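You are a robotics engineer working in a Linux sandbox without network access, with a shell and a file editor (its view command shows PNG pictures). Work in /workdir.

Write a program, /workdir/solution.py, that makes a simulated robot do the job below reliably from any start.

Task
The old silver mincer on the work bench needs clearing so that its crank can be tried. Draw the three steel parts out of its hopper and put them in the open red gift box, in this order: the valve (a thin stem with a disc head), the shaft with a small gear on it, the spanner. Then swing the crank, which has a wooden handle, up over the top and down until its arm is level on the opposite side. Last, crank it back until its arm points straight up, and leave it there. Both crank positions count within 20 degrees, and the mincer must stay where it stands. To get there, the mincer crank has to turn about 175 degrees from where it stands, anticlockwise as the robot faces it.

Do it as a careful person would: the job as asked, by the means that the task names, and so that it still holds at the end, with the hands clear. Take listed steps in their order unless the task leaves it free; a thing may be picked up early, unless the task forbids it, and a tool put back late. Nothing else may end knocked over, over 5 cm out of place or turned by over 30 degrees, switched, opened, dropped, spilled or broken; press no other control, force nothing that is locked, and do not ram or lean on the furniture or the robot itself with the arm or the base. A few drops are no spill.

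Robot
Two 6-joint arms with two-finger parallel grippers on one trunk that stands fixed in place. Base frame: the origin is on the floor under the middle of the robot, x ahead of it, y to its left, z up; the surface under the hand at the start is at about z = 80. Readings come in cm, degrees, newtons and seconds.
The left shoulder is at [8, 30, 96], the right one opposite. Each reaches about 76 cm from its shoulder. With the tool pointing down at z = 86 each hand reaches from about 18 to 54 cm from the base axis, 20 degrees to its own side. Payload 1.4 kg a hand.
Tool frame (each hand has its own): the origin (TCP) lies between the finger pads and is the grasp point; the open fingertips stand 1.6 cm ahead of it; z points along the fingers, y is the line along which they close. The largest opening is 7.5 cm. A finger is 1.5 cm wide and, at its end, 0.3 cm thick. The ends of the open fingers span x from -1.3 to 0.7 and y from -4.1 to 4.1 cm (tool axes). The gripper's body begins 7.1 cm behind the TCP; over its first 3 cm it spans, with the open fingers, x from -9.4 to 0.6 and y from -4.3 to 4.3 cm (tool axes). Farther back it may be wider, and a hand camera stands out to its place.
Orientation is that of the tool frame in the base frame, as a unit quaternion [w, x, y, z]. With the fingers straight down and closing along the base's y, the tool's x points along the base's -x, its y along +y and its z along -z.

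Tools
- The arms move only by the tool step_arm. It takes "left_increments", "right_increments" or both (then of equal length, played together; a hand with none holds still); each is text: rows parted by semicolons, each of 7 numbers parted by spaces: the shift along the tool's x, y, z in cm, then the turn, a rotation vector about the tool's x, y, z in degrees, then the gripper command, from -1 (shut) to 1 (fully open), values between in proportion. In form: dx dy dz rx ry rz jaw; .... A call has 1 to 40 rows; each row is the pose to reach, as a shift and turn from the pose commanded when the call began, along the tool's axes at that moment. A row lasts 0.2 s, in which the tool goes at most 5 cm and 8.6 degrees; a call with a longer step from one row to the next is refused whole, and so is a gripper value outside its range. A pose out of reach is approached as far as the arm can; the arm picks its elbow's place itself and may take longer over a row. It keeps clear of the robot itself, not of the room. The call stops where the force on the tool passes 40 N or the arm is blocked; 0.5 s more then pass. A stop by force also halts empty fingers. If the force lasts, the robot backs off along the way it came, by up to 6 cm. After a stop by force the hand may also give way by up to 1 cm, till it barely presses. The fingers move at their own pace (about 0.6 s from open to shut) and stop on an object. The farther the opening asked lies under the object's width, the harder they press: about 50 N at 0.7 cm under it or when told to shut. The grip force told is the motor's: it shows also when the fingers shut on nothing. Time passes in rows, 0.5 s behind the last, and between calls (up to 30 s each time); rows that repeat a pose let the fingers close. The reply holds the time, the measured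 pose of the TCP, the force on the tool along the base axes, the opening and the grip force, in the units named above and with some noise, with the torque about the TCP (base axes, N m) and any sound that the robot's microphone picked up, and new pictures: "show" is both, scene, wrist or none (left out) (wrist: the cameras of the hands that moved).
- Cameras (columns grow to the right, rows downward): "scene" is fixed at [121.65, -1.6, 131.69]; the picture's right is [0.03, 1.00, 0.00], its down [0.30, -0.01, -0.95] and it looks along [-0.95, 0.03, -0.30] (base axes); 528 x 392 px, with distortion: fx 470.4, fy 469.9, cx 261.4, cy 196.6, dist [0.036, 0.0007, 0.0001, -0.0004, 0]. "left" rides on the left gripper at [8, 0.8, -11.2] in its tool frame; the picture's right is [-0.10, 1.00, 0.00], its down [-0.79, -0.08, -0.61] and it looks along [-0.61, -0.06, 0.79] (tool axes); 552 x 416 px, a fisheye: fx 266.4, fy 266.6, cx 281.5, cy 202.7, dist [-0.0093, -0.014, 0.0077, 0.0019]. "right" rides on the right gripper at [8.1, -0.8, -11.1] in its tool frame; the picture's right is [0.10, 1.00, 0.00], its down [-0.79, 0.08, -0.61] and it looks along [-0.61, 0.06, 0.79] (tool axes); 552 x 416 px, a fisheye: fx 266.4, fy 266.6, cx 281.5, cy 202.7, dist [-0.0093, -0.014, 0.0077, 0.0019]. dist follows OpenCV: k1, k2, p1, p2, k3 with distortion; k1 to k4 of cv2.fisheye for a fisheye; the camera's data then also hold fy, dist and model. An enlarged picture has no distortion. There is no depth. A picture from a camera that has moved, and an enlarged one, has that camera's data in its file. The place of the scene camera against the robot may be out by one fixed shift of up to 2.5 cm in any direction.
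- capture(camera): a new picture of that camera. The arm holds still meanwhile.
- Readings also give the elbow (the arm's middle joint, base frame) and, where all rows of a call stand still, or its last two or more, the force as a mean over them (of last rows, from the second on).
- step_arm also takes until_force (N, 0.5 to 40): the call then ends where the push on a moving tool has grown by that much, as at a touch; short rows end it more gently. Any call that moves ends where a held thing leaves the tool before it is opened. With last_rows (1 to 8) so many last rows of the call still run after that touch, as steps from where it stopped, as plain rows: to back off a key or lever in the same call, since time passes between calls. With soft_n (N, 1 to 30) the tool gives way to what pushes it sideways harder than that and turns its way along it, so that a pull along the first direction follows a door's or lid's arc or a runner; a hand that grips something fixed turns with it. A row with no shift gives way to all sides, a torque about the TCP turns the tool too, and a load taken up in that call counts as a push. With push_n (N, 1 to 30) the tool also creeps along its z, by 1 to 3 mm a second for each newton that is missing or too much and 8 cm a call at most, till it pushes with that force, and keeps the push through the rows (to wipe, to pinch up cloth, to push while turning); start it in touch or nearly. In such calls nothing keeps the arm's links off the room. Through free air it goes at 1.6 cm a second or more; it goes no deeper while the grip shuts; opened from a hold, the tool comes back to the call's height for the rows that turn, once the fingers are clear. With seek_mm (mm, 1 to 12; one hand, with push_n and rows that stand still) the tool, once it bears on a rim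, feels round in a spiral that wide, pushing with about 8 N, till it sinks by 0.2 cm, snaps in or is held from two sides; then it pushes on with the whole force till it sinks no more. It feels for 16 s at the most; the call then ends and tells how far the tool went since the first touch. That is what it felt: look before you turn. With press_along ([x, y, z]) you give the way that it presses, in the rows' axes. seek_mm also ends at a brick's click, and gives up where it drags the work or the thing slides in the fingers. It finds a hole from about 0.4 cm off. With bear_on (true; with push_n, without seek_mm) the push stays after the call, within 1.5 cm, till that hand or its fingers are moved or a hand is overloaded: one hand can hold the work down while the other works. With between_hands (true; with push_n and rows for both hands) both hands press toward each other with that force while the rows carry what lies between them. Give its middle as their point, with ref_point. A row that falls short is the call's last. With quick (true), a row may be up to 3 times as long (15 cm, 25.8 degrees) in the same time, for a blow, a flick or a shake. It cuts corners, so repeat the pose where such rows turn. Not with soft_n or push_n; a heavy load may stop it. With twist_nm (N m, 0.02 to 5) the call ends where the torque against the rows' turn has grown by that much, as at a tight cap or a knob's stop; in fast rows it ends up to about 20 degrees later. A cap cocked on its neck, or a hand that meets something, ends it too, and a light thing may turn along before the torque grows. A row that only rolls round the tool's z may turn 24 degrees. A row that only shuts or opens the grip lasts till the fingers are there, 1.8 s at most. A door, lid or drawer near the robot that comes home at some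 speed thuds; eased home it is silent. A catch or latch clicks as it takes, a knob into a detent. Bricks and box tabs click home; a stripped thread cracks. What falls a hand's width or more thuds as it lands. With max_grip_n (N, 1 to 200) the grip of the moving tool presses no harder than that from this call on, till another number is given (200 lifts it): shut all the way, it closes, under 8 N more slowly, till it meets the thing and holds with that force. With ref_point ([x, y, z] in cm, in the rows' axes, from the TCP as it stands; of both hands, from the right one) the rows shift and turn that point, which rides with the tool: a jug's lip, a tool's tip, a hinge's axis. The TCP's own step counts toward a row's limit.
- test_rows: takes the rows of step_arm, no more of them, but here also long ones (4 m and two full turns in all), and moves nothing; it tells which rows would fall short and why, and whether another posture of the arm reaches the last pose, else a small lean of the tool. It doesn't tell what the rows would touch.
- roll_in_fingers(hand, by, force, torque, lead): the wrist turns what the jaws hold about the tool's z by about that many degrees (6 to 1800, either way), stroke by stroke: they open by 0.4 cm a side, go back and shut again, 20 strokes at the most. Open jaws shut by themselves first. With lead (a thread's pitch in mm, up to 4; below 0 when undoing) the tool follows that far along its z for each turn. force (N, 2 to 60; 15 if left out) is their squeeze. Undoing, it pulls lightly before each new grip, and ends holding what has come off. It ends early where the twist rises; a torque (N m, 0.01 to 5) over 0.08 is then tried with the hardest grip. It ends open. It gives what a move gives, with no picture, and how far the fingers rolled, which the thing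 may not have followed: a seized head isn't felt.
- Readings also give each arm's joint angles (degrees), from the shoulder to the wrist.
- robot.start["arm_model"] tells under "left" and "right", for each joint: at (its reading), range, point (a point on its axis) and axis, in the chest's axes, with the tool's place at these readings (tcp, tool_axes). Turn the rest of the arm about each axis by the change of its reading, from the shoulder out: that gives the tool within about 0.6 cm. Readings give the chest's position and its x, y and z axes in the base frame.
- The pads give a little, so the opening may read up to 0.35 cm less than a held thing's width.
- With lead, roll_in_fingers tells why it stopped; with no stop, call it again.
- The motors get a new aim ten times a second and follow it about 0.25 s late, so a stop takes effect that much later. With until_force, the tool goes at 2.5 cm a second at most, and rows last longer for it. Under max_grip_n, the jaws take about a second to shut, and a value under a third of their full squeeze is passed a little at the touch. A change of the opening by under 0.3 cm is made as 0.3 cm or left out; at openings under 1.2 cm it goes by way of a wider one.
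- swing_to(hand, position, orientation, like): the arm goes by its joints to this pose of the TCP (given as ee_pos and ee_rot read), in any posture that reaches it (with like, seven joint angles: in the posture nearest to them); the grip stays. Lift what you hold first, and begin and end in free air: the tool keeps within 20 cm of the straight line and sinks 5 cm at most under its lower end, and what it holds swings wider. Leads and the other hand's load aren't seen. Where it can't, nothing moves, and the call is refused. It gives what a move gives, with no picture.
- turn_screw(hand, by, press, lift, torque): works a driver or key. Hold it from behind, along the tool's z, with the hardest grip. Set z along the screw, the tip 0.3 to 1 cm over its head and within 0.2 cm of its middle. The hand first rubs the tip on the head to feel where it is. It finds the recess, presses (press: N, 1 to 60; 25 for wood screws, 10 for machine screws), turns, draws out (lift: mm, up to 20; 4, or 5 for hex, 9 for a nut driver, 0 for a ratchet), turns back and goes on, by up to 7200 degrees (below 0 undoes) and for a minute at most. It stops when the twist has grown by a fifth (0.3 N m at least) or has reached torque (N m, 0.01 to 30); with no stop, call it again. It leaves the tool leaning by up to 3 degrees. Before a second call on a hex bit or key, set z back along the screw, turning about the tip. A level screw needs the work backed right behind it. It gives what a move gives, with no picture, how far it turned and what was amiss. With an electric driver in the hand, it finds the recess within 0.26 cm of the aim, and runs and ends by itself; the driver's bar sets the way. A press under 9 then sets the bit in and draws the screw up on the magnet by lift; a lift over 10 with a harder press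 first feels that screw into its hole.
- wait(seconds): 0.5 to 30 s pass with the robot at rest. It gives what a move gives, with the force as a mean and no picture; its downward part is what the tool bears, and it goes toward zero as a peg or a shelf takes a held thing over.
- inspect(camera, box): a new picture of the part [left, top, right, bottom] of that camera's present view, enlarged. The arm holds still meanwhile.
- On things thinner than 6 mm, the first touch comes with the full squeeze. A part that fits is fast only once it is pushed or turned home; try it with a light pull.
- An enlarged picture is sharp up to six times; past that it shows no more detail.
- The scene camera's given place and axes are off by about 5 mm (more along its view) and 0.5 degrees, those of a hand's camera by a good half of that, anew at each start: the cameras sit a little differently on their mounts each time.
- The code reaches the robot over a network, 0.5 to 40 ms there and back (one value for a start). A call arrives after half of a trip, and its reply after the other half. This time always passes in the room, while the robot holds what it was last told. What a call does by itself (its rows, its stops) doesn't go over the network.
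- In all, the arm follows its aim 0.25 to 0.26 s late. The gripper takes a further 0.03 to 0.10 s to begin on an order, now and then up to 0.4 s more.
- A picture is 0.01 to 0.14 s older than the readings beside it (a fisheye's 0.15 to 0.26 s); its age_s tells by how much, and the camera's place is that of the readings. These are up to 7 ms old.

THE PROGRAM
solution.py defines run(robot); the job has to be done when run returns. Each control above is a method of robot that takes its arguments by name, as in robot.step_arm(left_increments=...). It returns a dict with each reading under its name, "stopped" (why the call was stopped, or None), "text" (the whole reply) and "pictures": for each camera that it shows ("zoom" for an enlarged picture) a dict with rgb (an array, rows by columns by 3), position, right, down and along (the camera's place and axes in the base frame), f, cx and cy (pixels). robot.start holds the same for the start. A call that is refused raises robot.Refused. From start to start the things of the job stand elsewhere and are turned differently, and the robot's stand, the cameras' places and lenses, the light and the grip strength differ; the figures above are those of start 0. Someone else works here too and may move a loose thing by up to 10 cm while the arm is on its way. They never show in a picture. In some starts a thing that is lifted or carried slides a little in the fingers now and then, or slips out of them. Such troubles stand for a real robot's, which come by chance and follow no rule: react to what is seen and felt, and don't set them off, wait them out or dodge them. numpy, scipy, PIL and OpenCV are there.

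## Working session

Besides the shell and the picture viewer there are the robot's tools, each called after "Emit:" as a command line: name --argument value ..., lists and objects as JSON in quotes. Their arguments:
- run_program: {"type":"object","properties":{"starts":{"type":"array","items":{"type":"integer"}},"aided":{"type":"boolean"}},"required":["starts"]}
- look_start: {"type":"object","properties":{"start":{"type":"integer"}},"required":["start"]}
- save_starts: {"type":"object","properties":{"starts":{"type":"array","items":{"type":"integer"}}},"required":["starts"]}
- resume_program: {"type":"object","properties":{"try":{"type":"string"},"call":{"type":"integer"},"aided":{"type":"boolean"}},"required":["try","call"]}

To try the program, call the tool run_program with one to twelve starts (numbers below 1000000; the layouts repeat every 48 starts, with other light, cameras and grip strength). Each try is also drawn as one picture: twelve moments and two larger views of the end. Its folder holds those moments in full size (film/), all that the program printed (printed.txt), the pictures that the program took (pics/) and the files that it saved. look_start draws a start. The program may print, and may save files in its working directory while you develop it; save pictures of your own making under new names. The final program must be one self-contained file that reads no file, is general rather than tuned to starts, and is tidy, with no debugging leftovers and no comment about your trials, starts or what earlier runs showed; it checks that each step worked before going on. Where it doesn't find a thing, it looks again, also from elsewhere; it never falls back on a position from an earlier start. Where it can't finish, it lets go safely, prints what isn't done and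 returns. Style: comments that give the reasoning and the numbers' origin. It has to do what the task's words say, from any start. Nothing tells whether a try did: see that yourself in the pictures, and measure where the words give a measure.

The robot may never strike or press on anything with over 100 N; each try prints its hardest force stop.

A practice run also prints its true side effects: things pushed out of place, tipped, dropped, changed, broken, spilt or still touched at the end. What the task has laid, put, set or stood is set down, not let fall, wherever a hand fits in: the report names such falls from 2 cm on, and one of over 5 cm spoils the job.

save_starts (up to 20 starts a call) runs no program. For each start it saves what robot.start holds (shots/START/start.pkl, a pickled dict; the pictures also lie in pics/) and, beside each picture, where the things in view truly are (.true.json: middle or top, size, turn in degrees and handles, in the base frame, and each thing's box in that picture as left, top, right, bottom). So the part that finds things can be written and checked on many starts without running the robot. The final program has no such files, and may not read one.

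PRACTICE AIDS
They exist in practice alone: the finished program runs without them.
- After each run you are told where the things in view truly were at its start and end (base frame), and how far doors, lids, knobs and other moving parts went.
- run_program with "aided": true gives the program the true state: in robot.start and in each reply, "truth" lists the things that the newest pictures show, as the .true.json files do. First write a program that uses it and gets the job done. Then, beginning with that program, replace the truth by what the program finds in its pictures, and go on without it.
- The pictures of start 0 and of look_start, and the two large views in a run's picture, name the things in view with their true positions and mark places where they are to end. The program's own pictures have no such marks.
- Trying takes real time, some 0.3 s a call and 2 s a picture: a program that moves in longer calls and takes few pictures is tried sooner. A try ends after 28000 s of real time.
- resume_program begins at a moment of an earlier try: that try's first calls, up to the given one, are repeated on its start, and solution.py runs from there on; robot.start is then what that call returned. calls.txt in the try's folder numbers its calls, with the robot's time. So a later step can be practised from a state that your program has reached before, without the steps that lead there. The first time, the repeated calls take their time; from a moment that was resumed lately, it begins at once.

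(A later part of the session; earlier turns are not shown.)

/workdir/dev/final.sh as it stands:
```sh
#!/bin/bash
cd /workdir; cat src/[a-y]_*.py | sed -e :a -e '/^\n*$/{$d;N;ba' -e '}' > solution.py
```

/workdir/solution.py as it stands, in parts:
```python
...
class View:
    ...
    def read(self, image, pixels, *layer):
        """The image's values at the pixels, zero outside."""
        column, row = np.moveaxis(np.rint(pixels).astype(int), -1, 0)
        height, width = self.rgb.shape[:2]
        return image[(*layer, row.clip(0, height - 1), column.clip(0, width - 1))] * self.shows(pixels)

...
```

Emit:
run_program --starts '[4821,4847,23,125,4832,4844]' --aided true

```text
start 4821: the program ran to its end; ended at 303 s after 220 calls; force stops 0; side effects: none; picture: runs/032_start4821/film.png
truly, at the start (base frame, cm): engine valve middle [73.3, 5.3, 97.8], turned 65.0 degrees; gift box middle [54.3, -17.8, 84.8], turned 21.0 degrees; pinion shaft middle [69.8, 1.8, 98.0], turned 65.0 degrees; old spanner middle [72.0, 5.2, 97.5], turned 65.0 degrees; mincer crank middle [62.6, -6.6, 91.9], turned to -56.8 degrees (shut 0.0, open 360.0); strap drawer middle [65.7, -30.0, 66.9], slid to 0.0 (shut 0.0, open 32.0); tag drawer middle [65.7, 20.5, 66.9], slid to 0.0 (shut 0.0, open 32.0); ribbon bracelet middle [77.5, 29.0, 81.1], turned -90.0 degrees; leather key fob middle [80.0, -25.9, 80.3], turned -90.0 degrees; mincer ornament middle [75.8, 4.9, 87.8], turned 90.0 degrees; sponge middle [80.0, 45.0, 81.6]; corded bracelet middle [80.0, -44.0, 80.8], turned -90.0 degrees; care card middle [78.5, -12.2, 80.1], turned -90.0 degrees
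truly, at the end (base frame, cm): engine valve middle [54.0, -19.9, 81.4], turned 60.0 degrees; gift box middle [54.3, -17.8, 84.8], turned 21.0 degrees; pinion shaft middle [52.9, -17.4, 81.7], turned 12.0 degrees; mincer crank middle [62.5, 5.6, 102.4], turned to 27.9 degrees (shut 0.0, open 360.0); ribbon bracelet middle [77.5, 29.0, 81.1], turned -90.0 degrees; mincer ornament middle [75.7, 4.8, 87.8], turned 88.0 degrees; mincer ring nut middle [77.2, 4.9, 90.7], turned to 0.0 degrees (shut 0.0, open 120.0); corded bracelet middle [80.0, -44.0, 80.8], turned -90.0 degrees; sponge middle [80.0, 45.0, 81.6]; leather key fob middle [80.0, -25.9, 80.3], turned -90.0 degrees; leather strap middle [76.5, -65.0, 80.2], turned -92.0 degrees; tag drawer middle [65.7, 20.5, 66.9], slid to 0.0 (shut 0.0, open 32.0)
truly, parts that move: mincer crank turns from 0 (shut) to 360 (open) degrees: -56.8 at the start, -57.3 to 117.2 on the way, 27.9 at the end; strap drawer slides from 0 (shut) to 320 (open) mm: 0 at the start, 0 to 0 on the way, 0 at the end; tag drawer slides from 0 (shut) to 320 (open) mm: 0 at the start, 0 to 0 on the way, 0 at the end; mincer ring nut turns from 0 (shut) to 120 (open) degrees: 0 at the start, 0 to 0 on the way, 0 at the end; brown fob key ring turns from -120 (shut) to 120 (open) degrees: -0.1 at the start, -0.1 to -0.1 on the way, -0.1 at the end; teal fob key ring turns from -120 (shut) to 120 (open) degrees: -0.1 at the start, -0.1 to -0.1 on the way, -0.1 at the end; teal fob rivet slides from 0 (shut) to 3 (open) mm: 0 at the start, 0 to 0 on the way, 0 at the end; brown fob rivet slides from 0 (shut) to 3 (open) mm: 0 at the start, 0 to 0 on the way, 0 at the end
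Done: the three parts are in the gift box, and the crank has been over and stands upright.

start 4847: the program ran to its end; ended at 295 s after 220 calls; force stops 0; side effects: none; picture: runs/032_start4847/film.png
truly, at the start (base frame, cm): engine valve middle [68.3, 0.3, 97.8], turned 65.0 degrees; gift box middle [56.0, -43.4, 84.8], turned 152.0 degrees; pinion shaft middle [64.8, -3.2, 98.0], turned 65.0 degrees; old spanner middle [67.0, 0.2, 97.5], turned 65.0 degrees; mincer crank middle [57.6, -11.6, 91.9], turned to -56.8 degrees (shut 0.0, open 360.0); strap drawer middle [60.7, -35.0, 66.9], slid to 0.0 (shut 0.0, open 32.0); tag drawer middle [60.7, 15.5, 66.9], slid to 0.0 (shut 0.0, open 32.0); ribbon bracelet middle [72.5, 24.0, 81.1], turned -90.0 degrees; leather key fob middle [75.0, -30.9, 80.3], turned -90.0 degrees; brown fob key ring middle [75.0, -26.8, 80.3], turned to -0.1 degrees (shut -120.0, open 120.0); care card middle [73.5, -17.2, 80.1], turned -90.0 degrees; sponge middle [75.0, 40.0, 81.6]; mincer ornament middle [70.8, -0.1, 87.8], turned 90.0 degrees; corded bracelet middle [75.0, -49.0, 80.8], turned -90.0 degrees; leather key fob middle [81.5, -30.9, 80.3], turned -90.0 degrees; mincer ring nut middle [72.3, 0.1, 90.7], turned to 0.0 degrees (shut 0.0, open 120.0)
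truly, at the end (base frame, cm): engine valve middle [55.7, -42.6, 81.4], turned 52.0 degrees; gift box middle [56.0, -43.4, 84.8], turned 152.0 degrees; pinion shaft middle [54.8, -44.7, 81.6], turned 45.0 degrees; old spanner middle [58.0, -40.1, 81.3], turned -12.0 degrees; mincer crank middle [57.5, 0.5, 102.4], turned to 28.1 degrees (shut 0.0, open 360.0); ribbon bracelet middle [72.5, 24.0, 81.1], turned -90.0 degrees; corded bracelet middle [75.0, -49.0, 80.8], turned -90.0 degrees; sponge middle [75.0, 40.0, 81.6]; mincer ornament middle [70.7, -0.2, 87.8], turned 88.0 degrees; leather key fob middle [75.0, -30.9, 80.3], turned -90.0 degrees; mincer ring nut middle [72.3, -0.1, 90.7], turned to 0.0 degrees (shut 0.0, open 120.0); brown fob key ring middle [75.0, -26.8, 80.3], turned to -0.1 degrees (shut -120.0, open 120.0); strap drawer middle [60.7, -35.0, 66.9], slid to 0.0 (shut 0.0, open 32.0)
truly, parts that move: mincer crank turns from 0 (shut) to 360 (open) degrees: -56.8 at the start, -57.2 to 117.8 on the way, 28.1 at the end; strap drawer slides from 0 (shut) to 320 (open) mm: 0 at the start, 0 to 0 on the way, 0 at the end; tag drawer slides from 0 (shut) to 320 (open) mm: 0 at the start, 0 to 0 on the way, 0 at the end; brown fob key ring turns from -120 (shut) to 120 (open) degrees: -0.1 at the start, -0.1 to -0.1 on the way, -0.1 at the end; mincer ring nut turns from 0 (shut) to 120 (open) degrees: 0 at the start, 0 to 0 on the way, 0 at the end; brown fob rivet slides from 0 (shut) to 3 (open) mm: 0 at the start, 0 to 0 on the way, 0 at the end; press ram slides from 0 (shut) to 30 (open) mm: 0 at the start, 0 to 0 on the way, 0 at the end; teal fob rivet slides from 0 (shut) to 3 (open) mm: 0 at the start, 0 to 0 on the way, 0 at the end
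Done: the three parts are in the gift box, and the crank has been over and stands upright.

start 23: the program ran to its end; ended at 326 s after 236 calls; force stops 0; side effects: none; picture: runs/032_start23/film.png
truly, at the start (base frame, cm): engine valve middle [73.3, 5.3, 97.8], turned 65.0 degrees; gift box middle [58.1, -14.7, 84.8], turned -71.0 degrees; pinion shaft middle [69.8, 1.8, 98.0], turned 65.0 degrees; old spanner middle [72.0, 5.2, 97.5], turned 65.0 degrees; mincer crank middle [62.6, -6.6, 91.9], turned to -56.8 degrees (shut 0.0, open 360.0); strap drawer middle [65.7, -30.0, 66.9], slid to 0.0 (shut 0.0, open 32.0); tag drawer middle [65.7, 20.5, 66.9], slid to 0.0 (shut 0.0, open 32.0); ribbon bracelet middle [77.5, 29.0, 81.1], turned -90.0 degrees; leather key fob middle [80.0, -25.9, 80.3], turned -90.0 degrees; mincer ornament middle [75.8, 4.9, 87.8], turned 90.0 degrees; care card middle [78.5, -12.2, 80.1], turned -90.0 degrees; sponge middle [80.0, 45.0, 81.6]
truly, at the end (base frame, cm): engine valve middle [58.2, -13.5, 81.4], turned -76.0 degrees; gift box middle [58.0, -14.7, 84.8], turned -71.0 degrees; mincer crank middle [62.5, 5.3, 102.4], turned to 27.6 degrees (shut 0.0, open 360.0); ribbon bracelet middle [77.5, 29.0, 81.1], turned -90.0 degrees; mincer ornament middle [75.7, 4.8, 87.8], turned 88.0 degrees; corded bracelet middle [80.0, -44.0, 80.8], turned -90.0 degrees; mincer ring nut middle [77.3, 4.9, 90.7], turned to 0.0 degrees (shut 0.0, open 120.0); sponge middle [80.0, 45.0, 81.6]; leather key fob middle [80.0, -25.9, 80.3], turned -90.0 degrees; brown fob key ring middle [80.0, -21.8, 80.3], turned to -0.1 degrees (shut -120.0, open 120.0); leather strap middle [76.5, -65.0, 80.2], turned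 -92.0 degrees; ribbon bracelet middle [87.5, -35.0, 81.2], turned -90.0 degrees; box lid middle [89.2, 26.0, 83.2], turned -86.0 degrees; tag drawer middle [65.7, 20.5, 66.9], slid to 0.0 (shut 0.0, open 32.0); strap drawer middle [65.7, -30.0, 66.9], slid to 0.0 (shut 0.0, open 32.0); leather strap middle [82.0, -63.0, 80.2], turned -90.0 degrees
truly, parts that move: mincer crank turns from 0 (shut) to 360 (open) degrees: -56.8 at the start, -57.6 to 117 on the way, 27.6 at the end; strap drawer slides from 0 (shut) to 320 (open) mm: 0 at the start, 0 to 0 on the way, 0 at the end; tag drawer slides from 0 (shut) to 320 (open) mm: 0 at the start, 0 to 0 on the way, 0 at the end; mincer ring nut turns from 0 (shut) to 120 (open) degrees: 0 at the start, 0 to 0 on the way, 0 at the end; brown fob key ring turns from -120 (shut) to 120 (open) degrees: -0.1 at the start, -0.1 to -0.1 on the way, -0.1 at the end; teal fob key ring turns from -120 (shut) to 120 (open) degrees: -0.1 at the start, -0.1 to -0.1 on the way, -0.1 at the end; brown fob rivet slides from 0 (shut) to 3 (open) mm: 0 at the start, 0 to 0 on the way, 0 at the end; cash box key turns from 0 (shut) to 90 (open) degrees: -0 at the start, -0 to -0 on the way, -0 at the end
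Done: the three parts are in the gift box, and the crank has been over and stands upright.

start 125: the program ran to its end; ended at 361 s after 266 calls; force stops 0; side effects: none; picture: runs/032_start125/film.png
truly, at the start (base frame, cm): engine valve middle [73.3, 10.3, 97.8], turned 65.0 degrees; gift box middle [54.2, -25.1, 84.8], turned 23.0 degrees; pinion shaft middle [69.8, 6.8, 98.0], turned 65.0 degrees; old spanner middle [72.0, 10.2, 97.5], turned 65.0 degrees; mincer crank middle [62.6, -1.6, 91.9], turned to -56.8 degrees (shut 0.0, open 360.0); tag drawer middle [65.7, 25.5, 66.9], slid to 0.0 (shut 0.0, open 32.0); strap drawer middle [65.7, -25.0, 66.9], slid to 0.0 (shut 0.0, open 32.0); mincer ornament middle [75.8, 9.9, 87.8], turned 90.0 degrees; ribbon bracelet middle [77.5, 34.0, 81.1], turned -90.0 degrees; corded bracelet middle [80.0, -39.0, 80.8], turned -90.0 degrees; leather key fob middle [80.0, -20.9, 80.3], turned -90.0 degrees; mincer ring nut middle [77.3, 10.1, 90.7], turned to 0.0 degrees (shut 0.0, open 120.0); brown fob key ring middle [80.0, -16.8, 80.3], turned to -0.1 degrees (shut -120.0, open 120.0)
truly, at the end (base frame, cm): engine valve middle [53.1, -25.5, 81.4], turned 55.0 degrees; gift box middle [54.2, -25.1, 84.8], turned 23.0 degrees; pinion shaft middle [52.7, -23.3, 81.6], turned -64.0 degrees; old spanner middle [55.8, -28.6, 80.6], turned -84.0 degrees; mincer crank middle [62.5, 10.5, 102.4], turned to 28.3 degrees (shut 0.0, open 360.0); mincer ornament middle [75.8, 9.8, 87.8], turned 89.0 degrees; mincer ring nut middle [77.3, 10.0, 90.7], turned to 0.0 degrees (shut 0.0, open 120.0); ribbon bracelet middle [77.5, 34.0, 81.1], turned -90.0 degrees; corded bracelet middle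 [80.0, -39.0, 80.8], turned -90.0 degrees; leather strap middle [76.5, -60.0, 80.2], turned -92.0 degrees; tag drawer middle [65.7, 25.5, 66.9], slid to 0.0 (shut 0.0, open 32.0); sponge middle [80.0, 50.0, 81.6]; leather strap middle [82.0, -58.0, 80.2], turned -90.0 degrees; leather key fob middle [80.0, -20.9, 80.3], turned -90.0 degrees
truly, parts that move: mincer crank turns from 0 (shut) to 360 (open) degrees: -56.8 at the start, -57.3 to 117.7 on the way, 28.3 at the end; tag drawer slides from 0 (shut) to 320 (open) mm: 0 at the start, 0 to 0 on the way, 0 at the end; strap drawer slides from 0 (shut) to 320 (open) mm: 0 at the start, 0 to 0 on the way, 0 at the end; mincer ring nut turns from 0 (shut) to 120 (open) degrees: 0 at the start, 0 to 0 on the way, 0 at the end; brown fob key ring turns from -120 (shut) to 120 (open) degrees: -0.1 at the start, -0.1 to -0.1 on the way, -0.1 at the end; brown fob rivet slides from 0 (shut) to 3 (open) mm: 0 at the start, 0 to 0 on the way, 0 at the end; teal fob rivet slides from 0 (shut) to 3 (open) mm: 0 at the start, 0 to 0 on the way, 0 at the end; teal fob key ring turns from -120 (shut) to 120 (open) degrees: -0.1 at the start, -0.1 to -0.1 on the way, -0.1 at the end
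Trouble: the part has slipped out of the right hand
Done: the three parts are in the gift box, and the crank has been over and stands upright.

start 4832: the program ran to its end; ended at 300 s after 223 calls; force stops 0; side effects: none; picture: runs/032_start4832/film.png
truly, at the start (base frame, cm): engine valve middle [63.3, 5.3, 97.8], turned 65.0 degrees; gift box middle [51.0, -39.0, 84.8], turned -120.0 degrees; pinion shaft middle [59.8, 1.8, 98.0], turned 65.0 degrees; old spanner middle [62.0, 5.2, 97.5], turned 65.0 degrees; mincer crank middle [52.6, -6.6, 91.9], turned to -56.8 degrees (shut 0.0, open 360.0); strap drawer middle [55.7, -30.0, 66.9], slid to 0.0 (shut 0.0, open 32.0); tag drawer middle [55.7, 20.5, 66.9], slid to 0.0 (shut 0.0, open 32.0); ribbon bracelet middle [67.5, 29.0, 81.1], turned -90.0 degrees; leather key fob middle [70.0, -25.9, 80.3], turned -90.0 degrees; brown fob key ring middle [70.0, -21.8, 80.3], turned to -0.1 degrees (shut -120.0, open 120.0); corded bracelet middle [70.0, -44.0, 80.8], turned -90.0 degrees; mincer ornament middle [65.8, 4.9, 87.8], turned 90.0 degrees; sponge middle [70.0, 45.0, 81.6]; care card middle [68.5, -12.2, 80.1], turned -90.0 degrees; mincer ring nut middle [67.3, 5.1, 90.7], turned to 0.0 degrees (shut 0.0, open 120.0); leather key fob middle [76.5, -25.9, 80.3], turned -90.0 degrees
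truly, at the end (base frame, cm): engine valve middle [50.9, -37.3, 81.4], turned -80.0 degrees; gift box middle [51.0, -39.0, 84.8], turned -120.0 degrees; pinion shaft middle [51.5, -39.1, 81.5], turned 80.0 degrees; old spanner middle [50.1, -41.2, 81.9], turned 114.0 degrees; mincer crank middle [52.5, 5.5, 102.4], turned to 28.6 degrees (shut 0.0, open 360.0); mincer ornament middle [65.8, 4.8, 87.8], turned 89.0 degrees; ribbon bracelet middle [67.5, 29.0, 81.1], turned -90.0 degrees; mincer ring nut middle [67.3, 5.0, 90.7], turned to 0.0 degrees (shut 0.0, open 120.0); corded bracelet middle [70.0, -44.0, 80.8], turned -90.0 degrees; sponge middle [70.0, 45.0, 81.6]; leather key fob middle [70.0, -25.9, 80.3], turned -90.0 degrees; leather strap middle [66.5, -65.0, 80.2], turned -92.0 degrees; tag drawer middle [55.7, 20.5, 66.9], slid to 0.0 (shut 0.0, open 32.0); brown fob key ring middle [70.0, -21.8, 80.3], turned to -0.1 degrees (shut -120.0, open 120.0)
truly, parts that move: mincer crank turns from 0 (shut) to 360 (open) degrees: -56.8 at the start, -57.3 to 117.1 on the way, 28.6 at the end; strap drawer slides from 0 (shut) to 320 (open) mm: 0 at the start, 0 to 0 on the way, 0 at the end; tag drawer slides from 0 (shut) to 320 (open) mm: 0 at the start, 0 to 0 on the way, 0 at the end; brown fob key ring turns from -120 (shut) to 120 (open) degrees: -0.1 at the start, -0.1 to -0.1 on the way, -0.1 at the end; mincer ring nut turns from 0 (shut) to 120 (open) degrees: 0 at the start, 0 to 0 on the way, 0 at the end; teal fob key ring turns from -120 (shut) to 120 (open) degrees: -0.1 at the start, -0.1 to -0.1 on the way, -0.1 at the end; teal fob rivet slides from 0 (shut) to 3 (open) mm: 0 at the start, 0 to 0 on the way, 0 at the end; brown fob rivet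 slides from 0 (shut) to 3 (open) mm: 0 at the start, 0 to 0 on the way, 0 at the end
Done: the three parts are in the gift box, and the crank has been over and stands upright.

start 4844: the program ran to its end; ended at 303 s after 229 calls; force stops 0; side effects: none; picture: runs/032_start4844/film.png
truly, at the start (base frame, cm): engine valve middle [73.3, 10.3, 97.8], turned 65.0 degrees; gift box middle [65.2, -20.9, 84.8], turned -82.0 degrees; pinion shaft middle [69.8, 6.8, 98.0], turned 65.0 degrees; old spanner middle [72.0, 10.2, 97.5], turned 65.0 degrees; mincer crank middle [62.6, -1.6, 91.9], turned to -56.8 degrees (shut 0.0, open 360.0); strap drawer middle [65.7, -25.0, 66.9], slid to 0.0 (shut 0.0, open 32.0); tag drawer middle [65.7, 25.5, 66.9], slid to 0.0 (shut 0.0, open 32.0); mincer ornament middle [75.8, 9.9, 87.8], turned 90.0 degrees; ribbon bracelet middle [77.5, 34.0, 81.1], turned -90.0 degrees; leather key fob middle [80.0, -20.9, 80.3], turned -90.0 degrees; mincer ring nut middle [77.3, 10.1, 90.7], turned to 0.0 degrees (shut 0.0, open 120.0)
truly, at the end (base frame, cm): engine valve middle [65.1, -20.3, 81.4], turned -32.0 degrees; gift box middle [65.2, -20.9, 84.8], turned -82.0 degrees; pinion shaft middle [65.3, -23.3, 81.6], turned 75.0 degrees; old spanner middle [64.7, -16.8, 80.6], turned -68.0 degrees; mincer crank middle [62.5, 10.4, 102.4], turned to 28.2 degrees (shut 0.0, open 360.0); mincer ornament middle [75.8, 9.9, 87.8], turned 89.0 degrees; mincer ring nut middle [77.3, 10.0, 90.7], turned to 0.0 degrees (shut 0.0, open 120.0); ribbon bracelet middle [77.5, 34.0, 81.1], turned -90.0 degrees; corded bracelet middle [80.0, -39.0, 80.8], turned -90.0 degrees; leather strap middle [76.5, -60.0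, 80.2], turned -92.0 degrees; sponge middle [80.0, 50.0, 81.6]; tag drawer middle [65.7, 25.5, 66.9], slid to 0.0 (shut 0.0, open 32.0); leather strap middle [82.0, -58.0, 80.2], turned -90.0 degrees; leather key fob middle [80.0, -20.9, 80.3], turned -90.0 degrees; box lid middle [89.2, 31.0, 83.2], turned -86.0 degrees
truly, parts that move: mincer crank turns from 0 (shut) to 360 (open) degrees: -56.8 at the start, -57.3 to 116.9 on the way, 28.2 at the end; strap drawer slides from 0 (shut) to 320 (open) mm: 0 at the start, 0 to 0 on the way, 0 at the end; tag drawer slides from 0 (shut) to 320 (open) mm: 0 at the start, 0 to 0 on the way, 0 at the end; mincer ring nut turns from 0 (shut) to 120 (open) degrees: 0 at the start, 0 to 0 on the way, 0 at the end; brown fob key ring turns from -120 (shut) to 120 (open) degrees: -0.1 at the start, -0.1 to -0.1 on the way, -0.1 at the end; press ram slides from 0 (shut) to 30 (open) mm: 0 at the start, 0 to 0 on the way, 0 at the end; press lever turns from 0 (shut) to 63 (open) degrees: -0 at the start, -0 to -0 on the way, -0 at the end; teal fob key ring turns from -120 (shut) to 120 (open) degrees: -0.1 at the start, -0.1 to -0.1 on the way, -0.1 at the end
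Done: the three parts are in the gift box, and the crank has been over and stands upright.
```

```bash
cd /workdir && python dev/sm.py 032
```

```text
== 032_start125
   204.4 STOP the part has slipped out of the right hand [ 50.11 -17.27 105.51]
   204.4 TROUBLE in lay Trouble('the part has slipped out of the right hand')
   236.3 NOTE find_part ('spanner at [46.01 -9.33 80.2 ] axis [-0.99  0.15  0.02]', 'bench')
    find_crank 5.8 5.2 6.6 28.6 91.0 | laying 0.89 0.87 0.87 0.78 0.76 0.79 0.75 0.92 | descend -0.1 -0.1 0.1 -0.1 0.5 0.1 | seems_slid 0.026>np.False_ 0.013>np.False_ 0.012>np.False_ | dist #47:56 #80:15 #81:14 #115:36 #133:10 | search_floor True False False | swing 35>30.5 76>73.5 116>116.6 160>159.0 183>182.9 133>140.2 96>97.4 87>87.6 | push_crank 181.0 90.9
    see_mincer 32(#13 chi0) 32(#164 chi2)
== 032_start23
    find_crank 5.1 5.9 41.8 90.2 | laying -inf 0.61 0.61 0.63 -inf 0.76 0.77 -0.06 0.64 0.65 | descend -0.4 -0.1 0.1 0.0 -0.7 -0.1 | seems_slid 0.005>np.False_ 0.003>np.False_ 0.003>np.False_ | dist #50:49 #85:23 #86:18 #120:12 | search_floor True True False | swing 50>45.5 89>88.4 131>129.9 174>173.7 183>181.9 133>139.4 95>95.8 87>87.6 | push_crank 180.6 90.2
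    find_mincer 32(#4 chi2)
    see_mincer 31(#5 chi0) 30(#123 chi1) 26(#151 chi4)
    see_held 51(#32 chi32) 44(#62 chi24) 13(#63 chi4) 30(#68 chi19) 33(#69 chi25) 15(#70 chi7) 47(#98 chi28) 60(#100 chi25) 46(#105 chi37)
    seems_slid 32(#82 chi2)
== 032_start4821
    find_crank 6.1 5.4 44.2 90.4 | laying 0.83 0.85 0.76 0.76 0.64 0.64 | descend -0.1 -0.4 0.0 0.5 -0.0 0.0 | seems_slid 0.031>np.False_ 0.004>np.False_ 0.006>np.False_ | dist #47:56 #82:27 #83:17 #117:10 | search_floor True True False | swing 55>49.1 93>90.6 134>133.1 177>176.6 183>182.3 131>139.2 93>94.5 87>87.2 | push_crank 179.2 90.2
    see_mincer 31(#148 chi3)
    see_held 64(#62 chi36)
== 032_start4832
    find_crank 5.1 6.6 37.5 91.7 | laying 0.87 0.86 0.82 0.83 0.8 0.77 | descend 0.1 0.0 0.1 0.1 -0.1 0.0 | seems_slid 0.016>np.False_ 0.025>np.False_ 0.012>np.False_ | dist #45:28 #78:15 #79:15 #111:10 | search_floor True False False | swing 45>40.4 85>83.4 126>126.2 171>169.4 183>182.7 132>139.2 94>94.5 87>87.4 | push_crank 180.3 90.5
    see_held 28(#58 chi5) 69(#60 chi24) 56(#90 chi28) 56(#91 chi21)
== 032_start4844
    find_crank 5.6 6.7 28.6 90.7 | laying 0.76 0.77 0.72 0.73 0.8 0.78 | descend -0.0 0.0 -0.2 -0.1 -0.2 -0.1 | seems_slid 0.025>np.False_ 0.003>np.False_ 0.008>np.False_ | dist #47:19 | search_floor True False False | swing 35>30.5 76>72.5 115>115.3 159>157.6 183>182.1 132>139.3 95>95.7 87>87.5 | push_crank 179.8 90.3
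    see_mincer 28(#148 chi4)
== 032_start4847
    find_crank 5.3 7.5 45.6 90.3 | laying 0.87 0.83 0.79 0.77 0.79 0.76 | descend -0.0 -0.0 -0.5 -0.0 0.2 -0.1 | seems_slid 0.008>np.False_ 0.02>np.False_ 0.015>np.False_ | dist #45:40 #78:18 | search_floor True True False | swing 55>49.5 93>92.3 135>134.2 179>178.4 183>182.9 133>139.6 95>95.2 87>87.4 | push_crank 180.9 90.4
    see_held 30(#58 chi7)
```

```bash
cd /workdir && grep -n -B22 -A40 "TROUBLE in" runs/032_start125/log.txt | cut -c1-190 | head -120
```

```text
301-  fit 96 see_held q 0.61 n 166 score 76 d [ 0.06 -0.07 -0.03] [-0.34 -0.45 -0.18] chi 1.3 (0.1s)
302-  fit 98 see_held q 0.52 n 341 score 125 d [-0.31 -0.11 -0.1 ] [-0.28  0.34 -1.27] chi 2.0 (0.9s)
303-  fit 99 see_held q 0.57 n 184 score 75 d [-0.09 -0.08  0.02] [-0.51  0.64 -0.2 ] chi 3.6 (0.1s)
304-  fit 100 see_held q 0.53 n 155 score 57 d [-0.12  0.17  0.01] [0.02 0.51 0.24] chi 3.7 (0.1s)
305-     197.0 r n4 p [ 56.93   6.66 107.38] w 4.48/4.5 g 0 F [1.7 0.2 0.5] lead [ 0.35  0.61 -0.37  0.26 -0.51  0.36]  
306-  move right hand_over [ 56.91   6.56 107.4 ] err [ 0.02  0.1  -0.02] 0.3 slack 6.6
307-     198.1 r n1 p [ 56.95   6.68 107.36] w 0.24/0.0 g 52 F [-3.4 -1.8 -0.2] lead [ 0.19  0.62 -0.39  0.21  0.16  0.04]  
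308-     199.0 l n1 p [ 58.05   7.45 110.72] w 4.88/4.8 g 0 F [ 0.9  0.7 -2. ] lead [-0.11 -0.83  0.19 -1.02 -0.1  -0.18]  
309-     200.6 l n5 p [ 53.8   11.63 111.11] w 4.88/4.8 g 0 F [ 5.7 -1.3  0.9] lead [ 0.12 -0.94  0.57 -0.32 -0.11 -0.12]  
310-  move left hand_over [ 53.8   11.68 110.8 ] err [ 0.   -0.05  0.3 ] 0.9 slack 6.2
311-     201.9 l n1 p [ 53.8   11.55 111.04] w 7.48/7.5 g 0 F [ 0.1  0.  -1.2] lead [ 0.23 -1.02  0.57 -0.32 -0.17 -0.13]  
312-> measure_in_right
313-  fit 102 see_held q 0.54 n 249 score 92 d [ 0.1  -0.04 -0.11] [-1.41 -1.44 -3.96] chi 7.8 (0.9s)
314-  fit 103 see_held q 0.63 n 98 score 42 d [ 0.46  0.33 -0.02] [-1.29  0.73  0.01] chi 10.6 (0.1s)
315-  fit 104 see_held q 0.62 n 152 score 71 d [-0.32 -0.24 -0.03] [-0.47 -1.76 -0.26] chi 2.1 (0.1s)
316-     204.4 l n4 p [ 51.68  21.41 112.87] w 7.48/7.5 g 0 F [ 0.2 -0.9 -1. ] lead [ 0.19 -0.9  -0.31  0.09 -0.43 -0.28]  
317-  move left measure_in_right [ 51.62  21.28 112.77] err [0.06 0.12 0.1 ] 0.3 slack 4.2
318-NOTE measure_in_right [-0.02 -0.29 -0.18  0.91 -1.21 -0.76]
319-> lay spanner
320-> laying spanner  0.44
321-NOTE laying 0.75
322-STOP the part has slipped out of the right hand [ 50.11 -17.27 105.51]
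323:TROUBLE in lay Trouble('the part has slipped out of the right hand')
324-> survey
325-     210.8 l n1 p [ 51.71  21.39 112.88] w 7.48/7.5 g 0 F [ 0.3 -0.1  0.4] lead [ 0.19 -1.03 -0.31  0.43 -0.36 -0.05]  
326-     215.2 l n18 p [ 51.78  29.93 107.66] w 7.48/7.5 g 0 F [-8.3  0.9 -5.2] lead [ 0.09  0.17 -1.63  1.14  0.01  0.1 ]  
327-     215.9 l n1 p [ 51.81  29.93 107.66] w 7.48/7.5 g 0 F [-3.7  0.8 -3.6] lead [ 0.1   0.11 -1.56  1.15 -0.04  0.22]  
328-     216.8 r n1 p [ 50.12 -17.3  105.51] w 2.00/2.0 g 0 F [-0.8  1.2 -0.6] lead [ 0.   -0.01  0.01 -0.01  0.15 -0.05]  
329-     220.9 r n18 p [ 51.8  -42.08 108.03] w 2.00/2.0 g 0 F [-5.9  1.7 -4. ] lead [-0.11  0.52 -0.64 -0.1   0.38  0.53]  
330-     222.1 r n1 p [ 51.88 -42.15 108.16] w 7.52/7.5 g 0 F [0.2 0.5 1. ] lead [ 0.08  0.56 -0.6   0.18  0.05  0.39]  
331-     223.4 l n4 p [ 48.98  22.04 104.44] w 7.48/7.5 g 0 F [5.1 0.6 2.7] lead [-0.11 -1.47 -0.11  0.31 -0.61  0.8 ]  
332-  move left check_mincer [ 48.73  22.03 104.77] err [ 0.25  0.02 -0.33] 0.9 slack 7.6
333-  fit 106 see_mincer q 0.37 n 430 score 94 d [-0.15 -0.69 -0.25] [ 0.47  0.88 -0.95] chi 2.7 (1.2s)
334-> find_crank left
335-  fit 108 see_crank q 0.41 n 69 score 18 d [ 0.14 -0.01 -0.13] [ 0.77 -0.15  0.26] chi 1.1 (0.1s)
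336-NOTE find_crank 5.2
337-     226.6 l n4 p [ 51.53  29.8  107.7 ] w 7.48/7.5 g 0 F [-8.1 -0.7 -6.5] lead [ 0.35  0.12 -1.9   1.35  0.19 -0.1 ]  
338-  move left survey [ 51.65  30.   108.  ] err [-0.13 -0.2  -0.3 ] 0.4 slack 5.4
339-     228.3 r n6 p [ 40.1  -29.96 107.75] w 7.52/7.5 g 0 F [ 4.5 -1.   3.3] lead [ 0.19 -0.71  0.24  0.69 -0.37  0.22]  
340-  move right find_box [ 40. -30. 108.] err [ 0.1   0.04 -0.25] 0.2 slack 4.0
341-  fit 110 see_box q 0.58 n 179 score 76 d [ 0.14 -0.44 -0.29] [0.16 0.13 2.72] chi 0.6 (0.4s)
342-  fit 112 see_mincer q 0.37 n 119 score 26 d [-0.81  0.98 -0.11] [0.03 0.26 1.22] chi 1.9 (0.4s)
343-NOTE survey (array([64.91,  9.99, 90.79,  0.32]), np.float64(5.186376558578431), array([ 53.53, -25.47,  79.99,  21.83]))
344-> find_part spanner
345-> search_bench right [ 52.91 -12.    80.  ] spanner
346-     231.2 r n5 p [ 37.87 -17.52 107.88] w 7.52/7.5 g 0 F [-3.5 -1.9 -4.2] lead [-0.02  0.66 -1.26  1.08  0.55 -0.45]  
347-  move right search_bench [ 37.98 -17.73 108.  ] err [-0.1   0.21 -0.12] 0.3 slack 1.6
348-DIST 115 0.36 [46.01 -9.33 80.2 ]
349-  fit 115 search_part q 0.66 n 200 score 102 d [ 0.08 -0.11  0.02] [ 0.68  0.63 -0.14] chi 0.4 (0.9s)
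350-DIST 116 0.00 [45.78 -9.28 80.18]
351-  fit 116 search_part q 0.33 n 199 score 36 d [-0.15 -0.06 -0.  ] [-0.3   0.09 -0.73] chi 0.1 (0.2s)
352-     236.3 r n10 p [ 51.71 -41.91 108.14] w 7.52/7.5 g 0 F [-1.4  1.8 -0.5] lead [-0.27  0.35 -0.27 -0.65  0.29  0.47]  
353-  move right search_bench [ 51.65 -42.   108.  ] err [0.06 0.09 0.14] 0.4 slack 5.8
354-NOTE find_part ('spanner at [46.01 -9.33 80.2 ] axis [-0.99  0.15  0.02]', 'bench')
355-> pick_up spanner
356-     237.3 r n1 p [ 51.82 -41.91 108.25] w 2.84/2.9 g 0 F [-1.8 -0.1 -0.8] lead [-0.32  0.26 -0.02 -0.56  0.45  0.09]  
357-     241.0 r n16 p [42.11 -8.72 90.16] w 2.84/2.9 g 0 F [-1.4  0.5  2. ] lead [-0.14  1.03 -0.12 -0.03  0.28 -0.27]  
358-     241.9 r n2 p [43.11 -8.74 87.96] w 2.84/2.9 g 0 F [0.2 1.1 2.2] lead [-0.33  0.93 -0.05 -0.05  0.56 -0.51]  
359-  move right pick_up [43.03 -8.88 87.8 ] err [0.08 0.14 0.15] 0.5 slack 6.9
360-  fit 118 see_loose q 0.68 n 181 score 95 d [ 0.55 -0.    0.2 ] [0.23 1.3  0.34] chi 1.3 (0.9s)
361-     243.9 r n3 p [45.63 -9.18 84.43] w 2.84/2.9 g 0 F [-5.  -1.8  0.5] lead [ 0.03  0.5  -0.13 -0.54  0.25 -0.03]  
362-     244.6 r n1 p [45.4  -9.25 84.08] w 2.84/2.9 g 0 F [ 4.6  2.3 -0.6] lead [ 0.23 -0.71  0.19 -0.02 -0.07  0.29]  
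363-  move right pick_up [45.26 -9.19 84.25] err [ 0.15 -0.06 -0.17] 0.3 slack 7.4
```

```bash
cd /workdir && bash dev/final.sh && wc -l solution.py && awk 'length>120{print FILENAME": "FNR": "length}' solution.py; python - <<'E'
import ast,re,collections
s=open('/workdir/solution.py').read(); t=ast.parse(s)
defs=[n.name for n in ast.walk(t) if isinstance(n,(ast.FunctionDef,ast.ClassDef))]
defs+=[x.id for n in t.body if isinstance(n,ast.Assign) for tt in n.targets for x in ast.walk(tt) if isinstance(x,ast.Name)]
defs+=[a.asname or a.name for n in t.body if isinstance(n,(ast.Import,ast.ImportFrom)) for a in n.names]
print([d for d in defs if len(re.findall(r'\b'+re.escape(d)+r'\b',s))<2])
print(re.findall(r'.*(?:open\(|pickle|truth|log\().*',s))
E
cp solution.py dev/solution_033.py; sed -n 1,175p solution.py
```

```text
1760 solution.py
['run', '__getitem__']
["        self.shades = blurred(np.log(self.rgb.astype(np.float32) + 25), 0.9)  # steps in these don't depend on the light"]
"""Clears a mincer's hopper into a gift box, then swings its crank over to level and back to upright.

The arms are soft and their readings are off by more than a part is thick, so everything is steered by the hand
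cameras. Outlines of known shapes are fitted to the pictures (View, fit); each fit tells where a thing stands and
how far an arm is from its readings (Belief, Arm). Ways into the box and grasps of fallen parts are planned from
those shapes (Laying, roomiest). Scene holds the ways to look for things, and Job the steps, each with its check.
"""

from functools import partial
from itertools import product

import cv2
import numpy as np
from numpy.linalg import inv, norm
from scipy.spatial import ConvexHull
from scipy.spatial.transform import Rotation

# ------------------------------------------------------------------ geometry
# Lengths are in cm and angles in degrees; a pose is a 4 x 4 matrix.

X, Y, Z = np.eye(3)


def unit(v):
    return v / (norm(v, axis=-1, keepdims=True) + 1e-12)


def rot(axis, degrees):
    return Rotation.from_rotvec(unit(axis) * np.radians(degrees)).as_matrix()


def turn_of(R):
    """The rotation vector of R, in degrees."""
    return np.degrees(Rotation.from_matrix(R).as_rotvec())


def pose(position=(0, 0, 0), R=np.eye(3)):
    T = np.eye(4)
    T[:3, :3], T[:3, 3] = R, position
    return T


def apply(T, points):
    return np.asarray(points, float) @ T[:3, :3].T + T[:3, 3]


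def shifted(T, by):
    return pose(by) @ T


def backed(T, distance):
    """The tool pose T, drawn back along its fingers."""
    return T @ pose([0, 0, -distance])


def nudged(T, d, centre):
    """T turned by the rotation vector d[3:] (radians) about centre and shifted by d[:3]."""
    R = Rotation.from_rotvec(d[3:]).as_matrix()
    return pose(centre + d[:3] - R @ centre, R) @ T


def nudge_between(A, B, centre):
    """The nudge about centre that takes A to B."""
    E = B @ inv(A)
    return np.r_[apply(E, centre) - centre, np.radians(turn_of(E[:3, :3]))]


def spread(shift, turn, centre, pivot=None, axes=np.eye(3)):
    """Covariance of a nudge about centre, from standard deviations along and about axes through pivot."""
    lever = np.zeros(3) if pivot is None else centre - pivot
    A = np.block([[axes, np.cross(axes.T, lever).T], [np.zeros((3, 3)), axes]])
    return A @ np.diag(np.r_[shift * np.ones(3), np.radians(turn) * np.ones(3)] ** 2) @ A.T


def line(A, B, step, turn=6.0):
    """Poses on the straight way from A to B, without A."""
    by = turn_of(A[:3, :3].T @ B[:3, :3])
    shift = B[:3, 3] - A[:3, 3]
    n = int(max(1, np.ceil(norm(shift) / step), np.ceil(norm(by) / turn)))
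    return [pose(A[:3, 3] + shift * k / n, A[:3, :3] @ rot(by, norm(by) * k / n)) for k in range(1, n + 1)]


def pointing(heading, tilt, roll=0):
    """Tool axes with the fingers tilted up from straight down (90 is level) toward a heading."""
    return rot(Z, heading) @ rot(Y, -tilt) @ np.diag([-1.0, 1.0, -1.0]) @ rot(Z, roll)


def bearing(start, end):
    """The heading from one point to another."""
    return np.degrees(np.arctan2(end[1] - start[1], end[0] - start[0]))


def lathe(profile, sides=12):
    """Corners of a body of revolution about z, from (z, radius) pairs."""
    angles = np.arange(sides) * 2 * np.pi / sides
    grow = 2 / (1 + np.cos(np.pi / sides))  # so that the polygon is as wide as the circle on average
    return np.array([[grow * r * np.cos(a), grow * r * np.sin(a), z] for z, r in profile for a in angles])


def plate(outline, thickness):
    """Corners of a plate in the yz plane, from (z, y) pairs."""
    return np.array([[x, y, z] for z, y in outline for x in (-thickness / 2, thickness / 2)])


def block(low, high):
    return np.array([[x, y, z] for x in (low[0], high[0]) for y in (low[1], high[1]) for z in (low[2], high[2])])


def placed(T, pieces):
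    return [apply(T, piece) for piece in pieces]


class Shape:
    """A union of convex pieces, each given by its corners. Below the height cut, its outline isn't the thing's."""

    def __init__(self, pieces, cut=-np.inf):
        self.pieces, self.cut = pieces, cut
        self.corners = np.vstack(pieces)
        self.faces, edges = [], []
        for corners in pieces:
            hull = ConvexHull(corners)
            planes = hull.equations
            self.faces.append(planes[np.unique(planes.round(4), axis=0, return_index=True)[1]])
            for i, (triangle, neighbours) in enumerate(zip(hull.simplices, hull.neighbors)):
                for k, j in enumerate(neighbours):
                    if j > i and planes[i, :3] @ planes[j, :3] < 0.99999:
                        a, b = np.delete(triangle, k)
                        edges.append([corners[a], corners[b], planes[i, :3], planes[j, :3]])
        self.edges = np.array(edges)  # two ends and the normals of the two faces

    def first_hit(self, eye, rays):
        """How far each ray from eye goes until it meets the shape."""
        nearest = np.full(len(rays), np.inf)
        for planes in self.faces:
            slope = rays @ planes[:, :3].T
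            t = -(planes[:, :3] @ eye + planes[:, 3]) / np.where(np.abs(slope) < 1e-9, 1e-9, slope)
            enter, leave = np.where(slope < 0, t, 0).max(1), np.where(slope >= 0, t, np.inf).min(1)
            nearest = np.where(enter < leave, np.minimum(nearest, enter), nearest)
        return nearest

    def distance(self, points):
        """A lower bound of each point's distance from the shape, negative inside."""
        return np.min([(points @ planes[:, :3].T + planes[:, 3]).max(-1) for planes in self.faces], axis=0)

    def wire(self, step):
        """Points along all edges, about step apart."""
        points = np.vstack([np.linspace(a, b, 2 + int(norm(b - a) / step)) for a, b, _, _ in self.edges])
        return points[np.unique((2 * points / step).round(), axis=0, return_index=True)[1]]

    def outline(self, eye, step):
        """Points on the pieces' outlines as seen from eye, step radians apart, and their directions."""
        a, b, n1, n2 = self.edges.transpose(1, 0, 2)
        rim = ((eye - a) * n1).sum(1) * ((eye - a) * n2).sum(1) < 0
        a, b, outward = a[rim], b[rim], (n1 + n2)[rim]
        lengths = norm(unit(b - eye) - unit(a - eye), axis=1)
        ends = np.cumsum(lengths)
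        at = np.arange(step / 2, ends[-1], step)
        i = np.searchsorted(ends, at)
        points = b[i] + (a - b)[i] * ((ends[i] - at) / lengths[i])[:, None]
        along = unit((b - a)[i])
        aside = unit(np.cross(along, points - eye))
        aside *= np.sign((aside * outward[i]).sum(1))[:, None]
        # An outline shows only where the eye sees past it, which also drops the seams between pieces.
        free = self.first_hit(eye, unit(points + 0.05 * aside - eye)) > norm(points - eye, axis=1) + 0.4
        return points[free], along[free]


# -------------------------------------------------------------------- vision
# Bare steel takes the colour of whatever it mirrors, so things are found by their outlines: a shape's
# outline is laid over the picture's edges and moved until the two agree.

BINS = 12  # edge directions, 15 degrees apart


class View:
```

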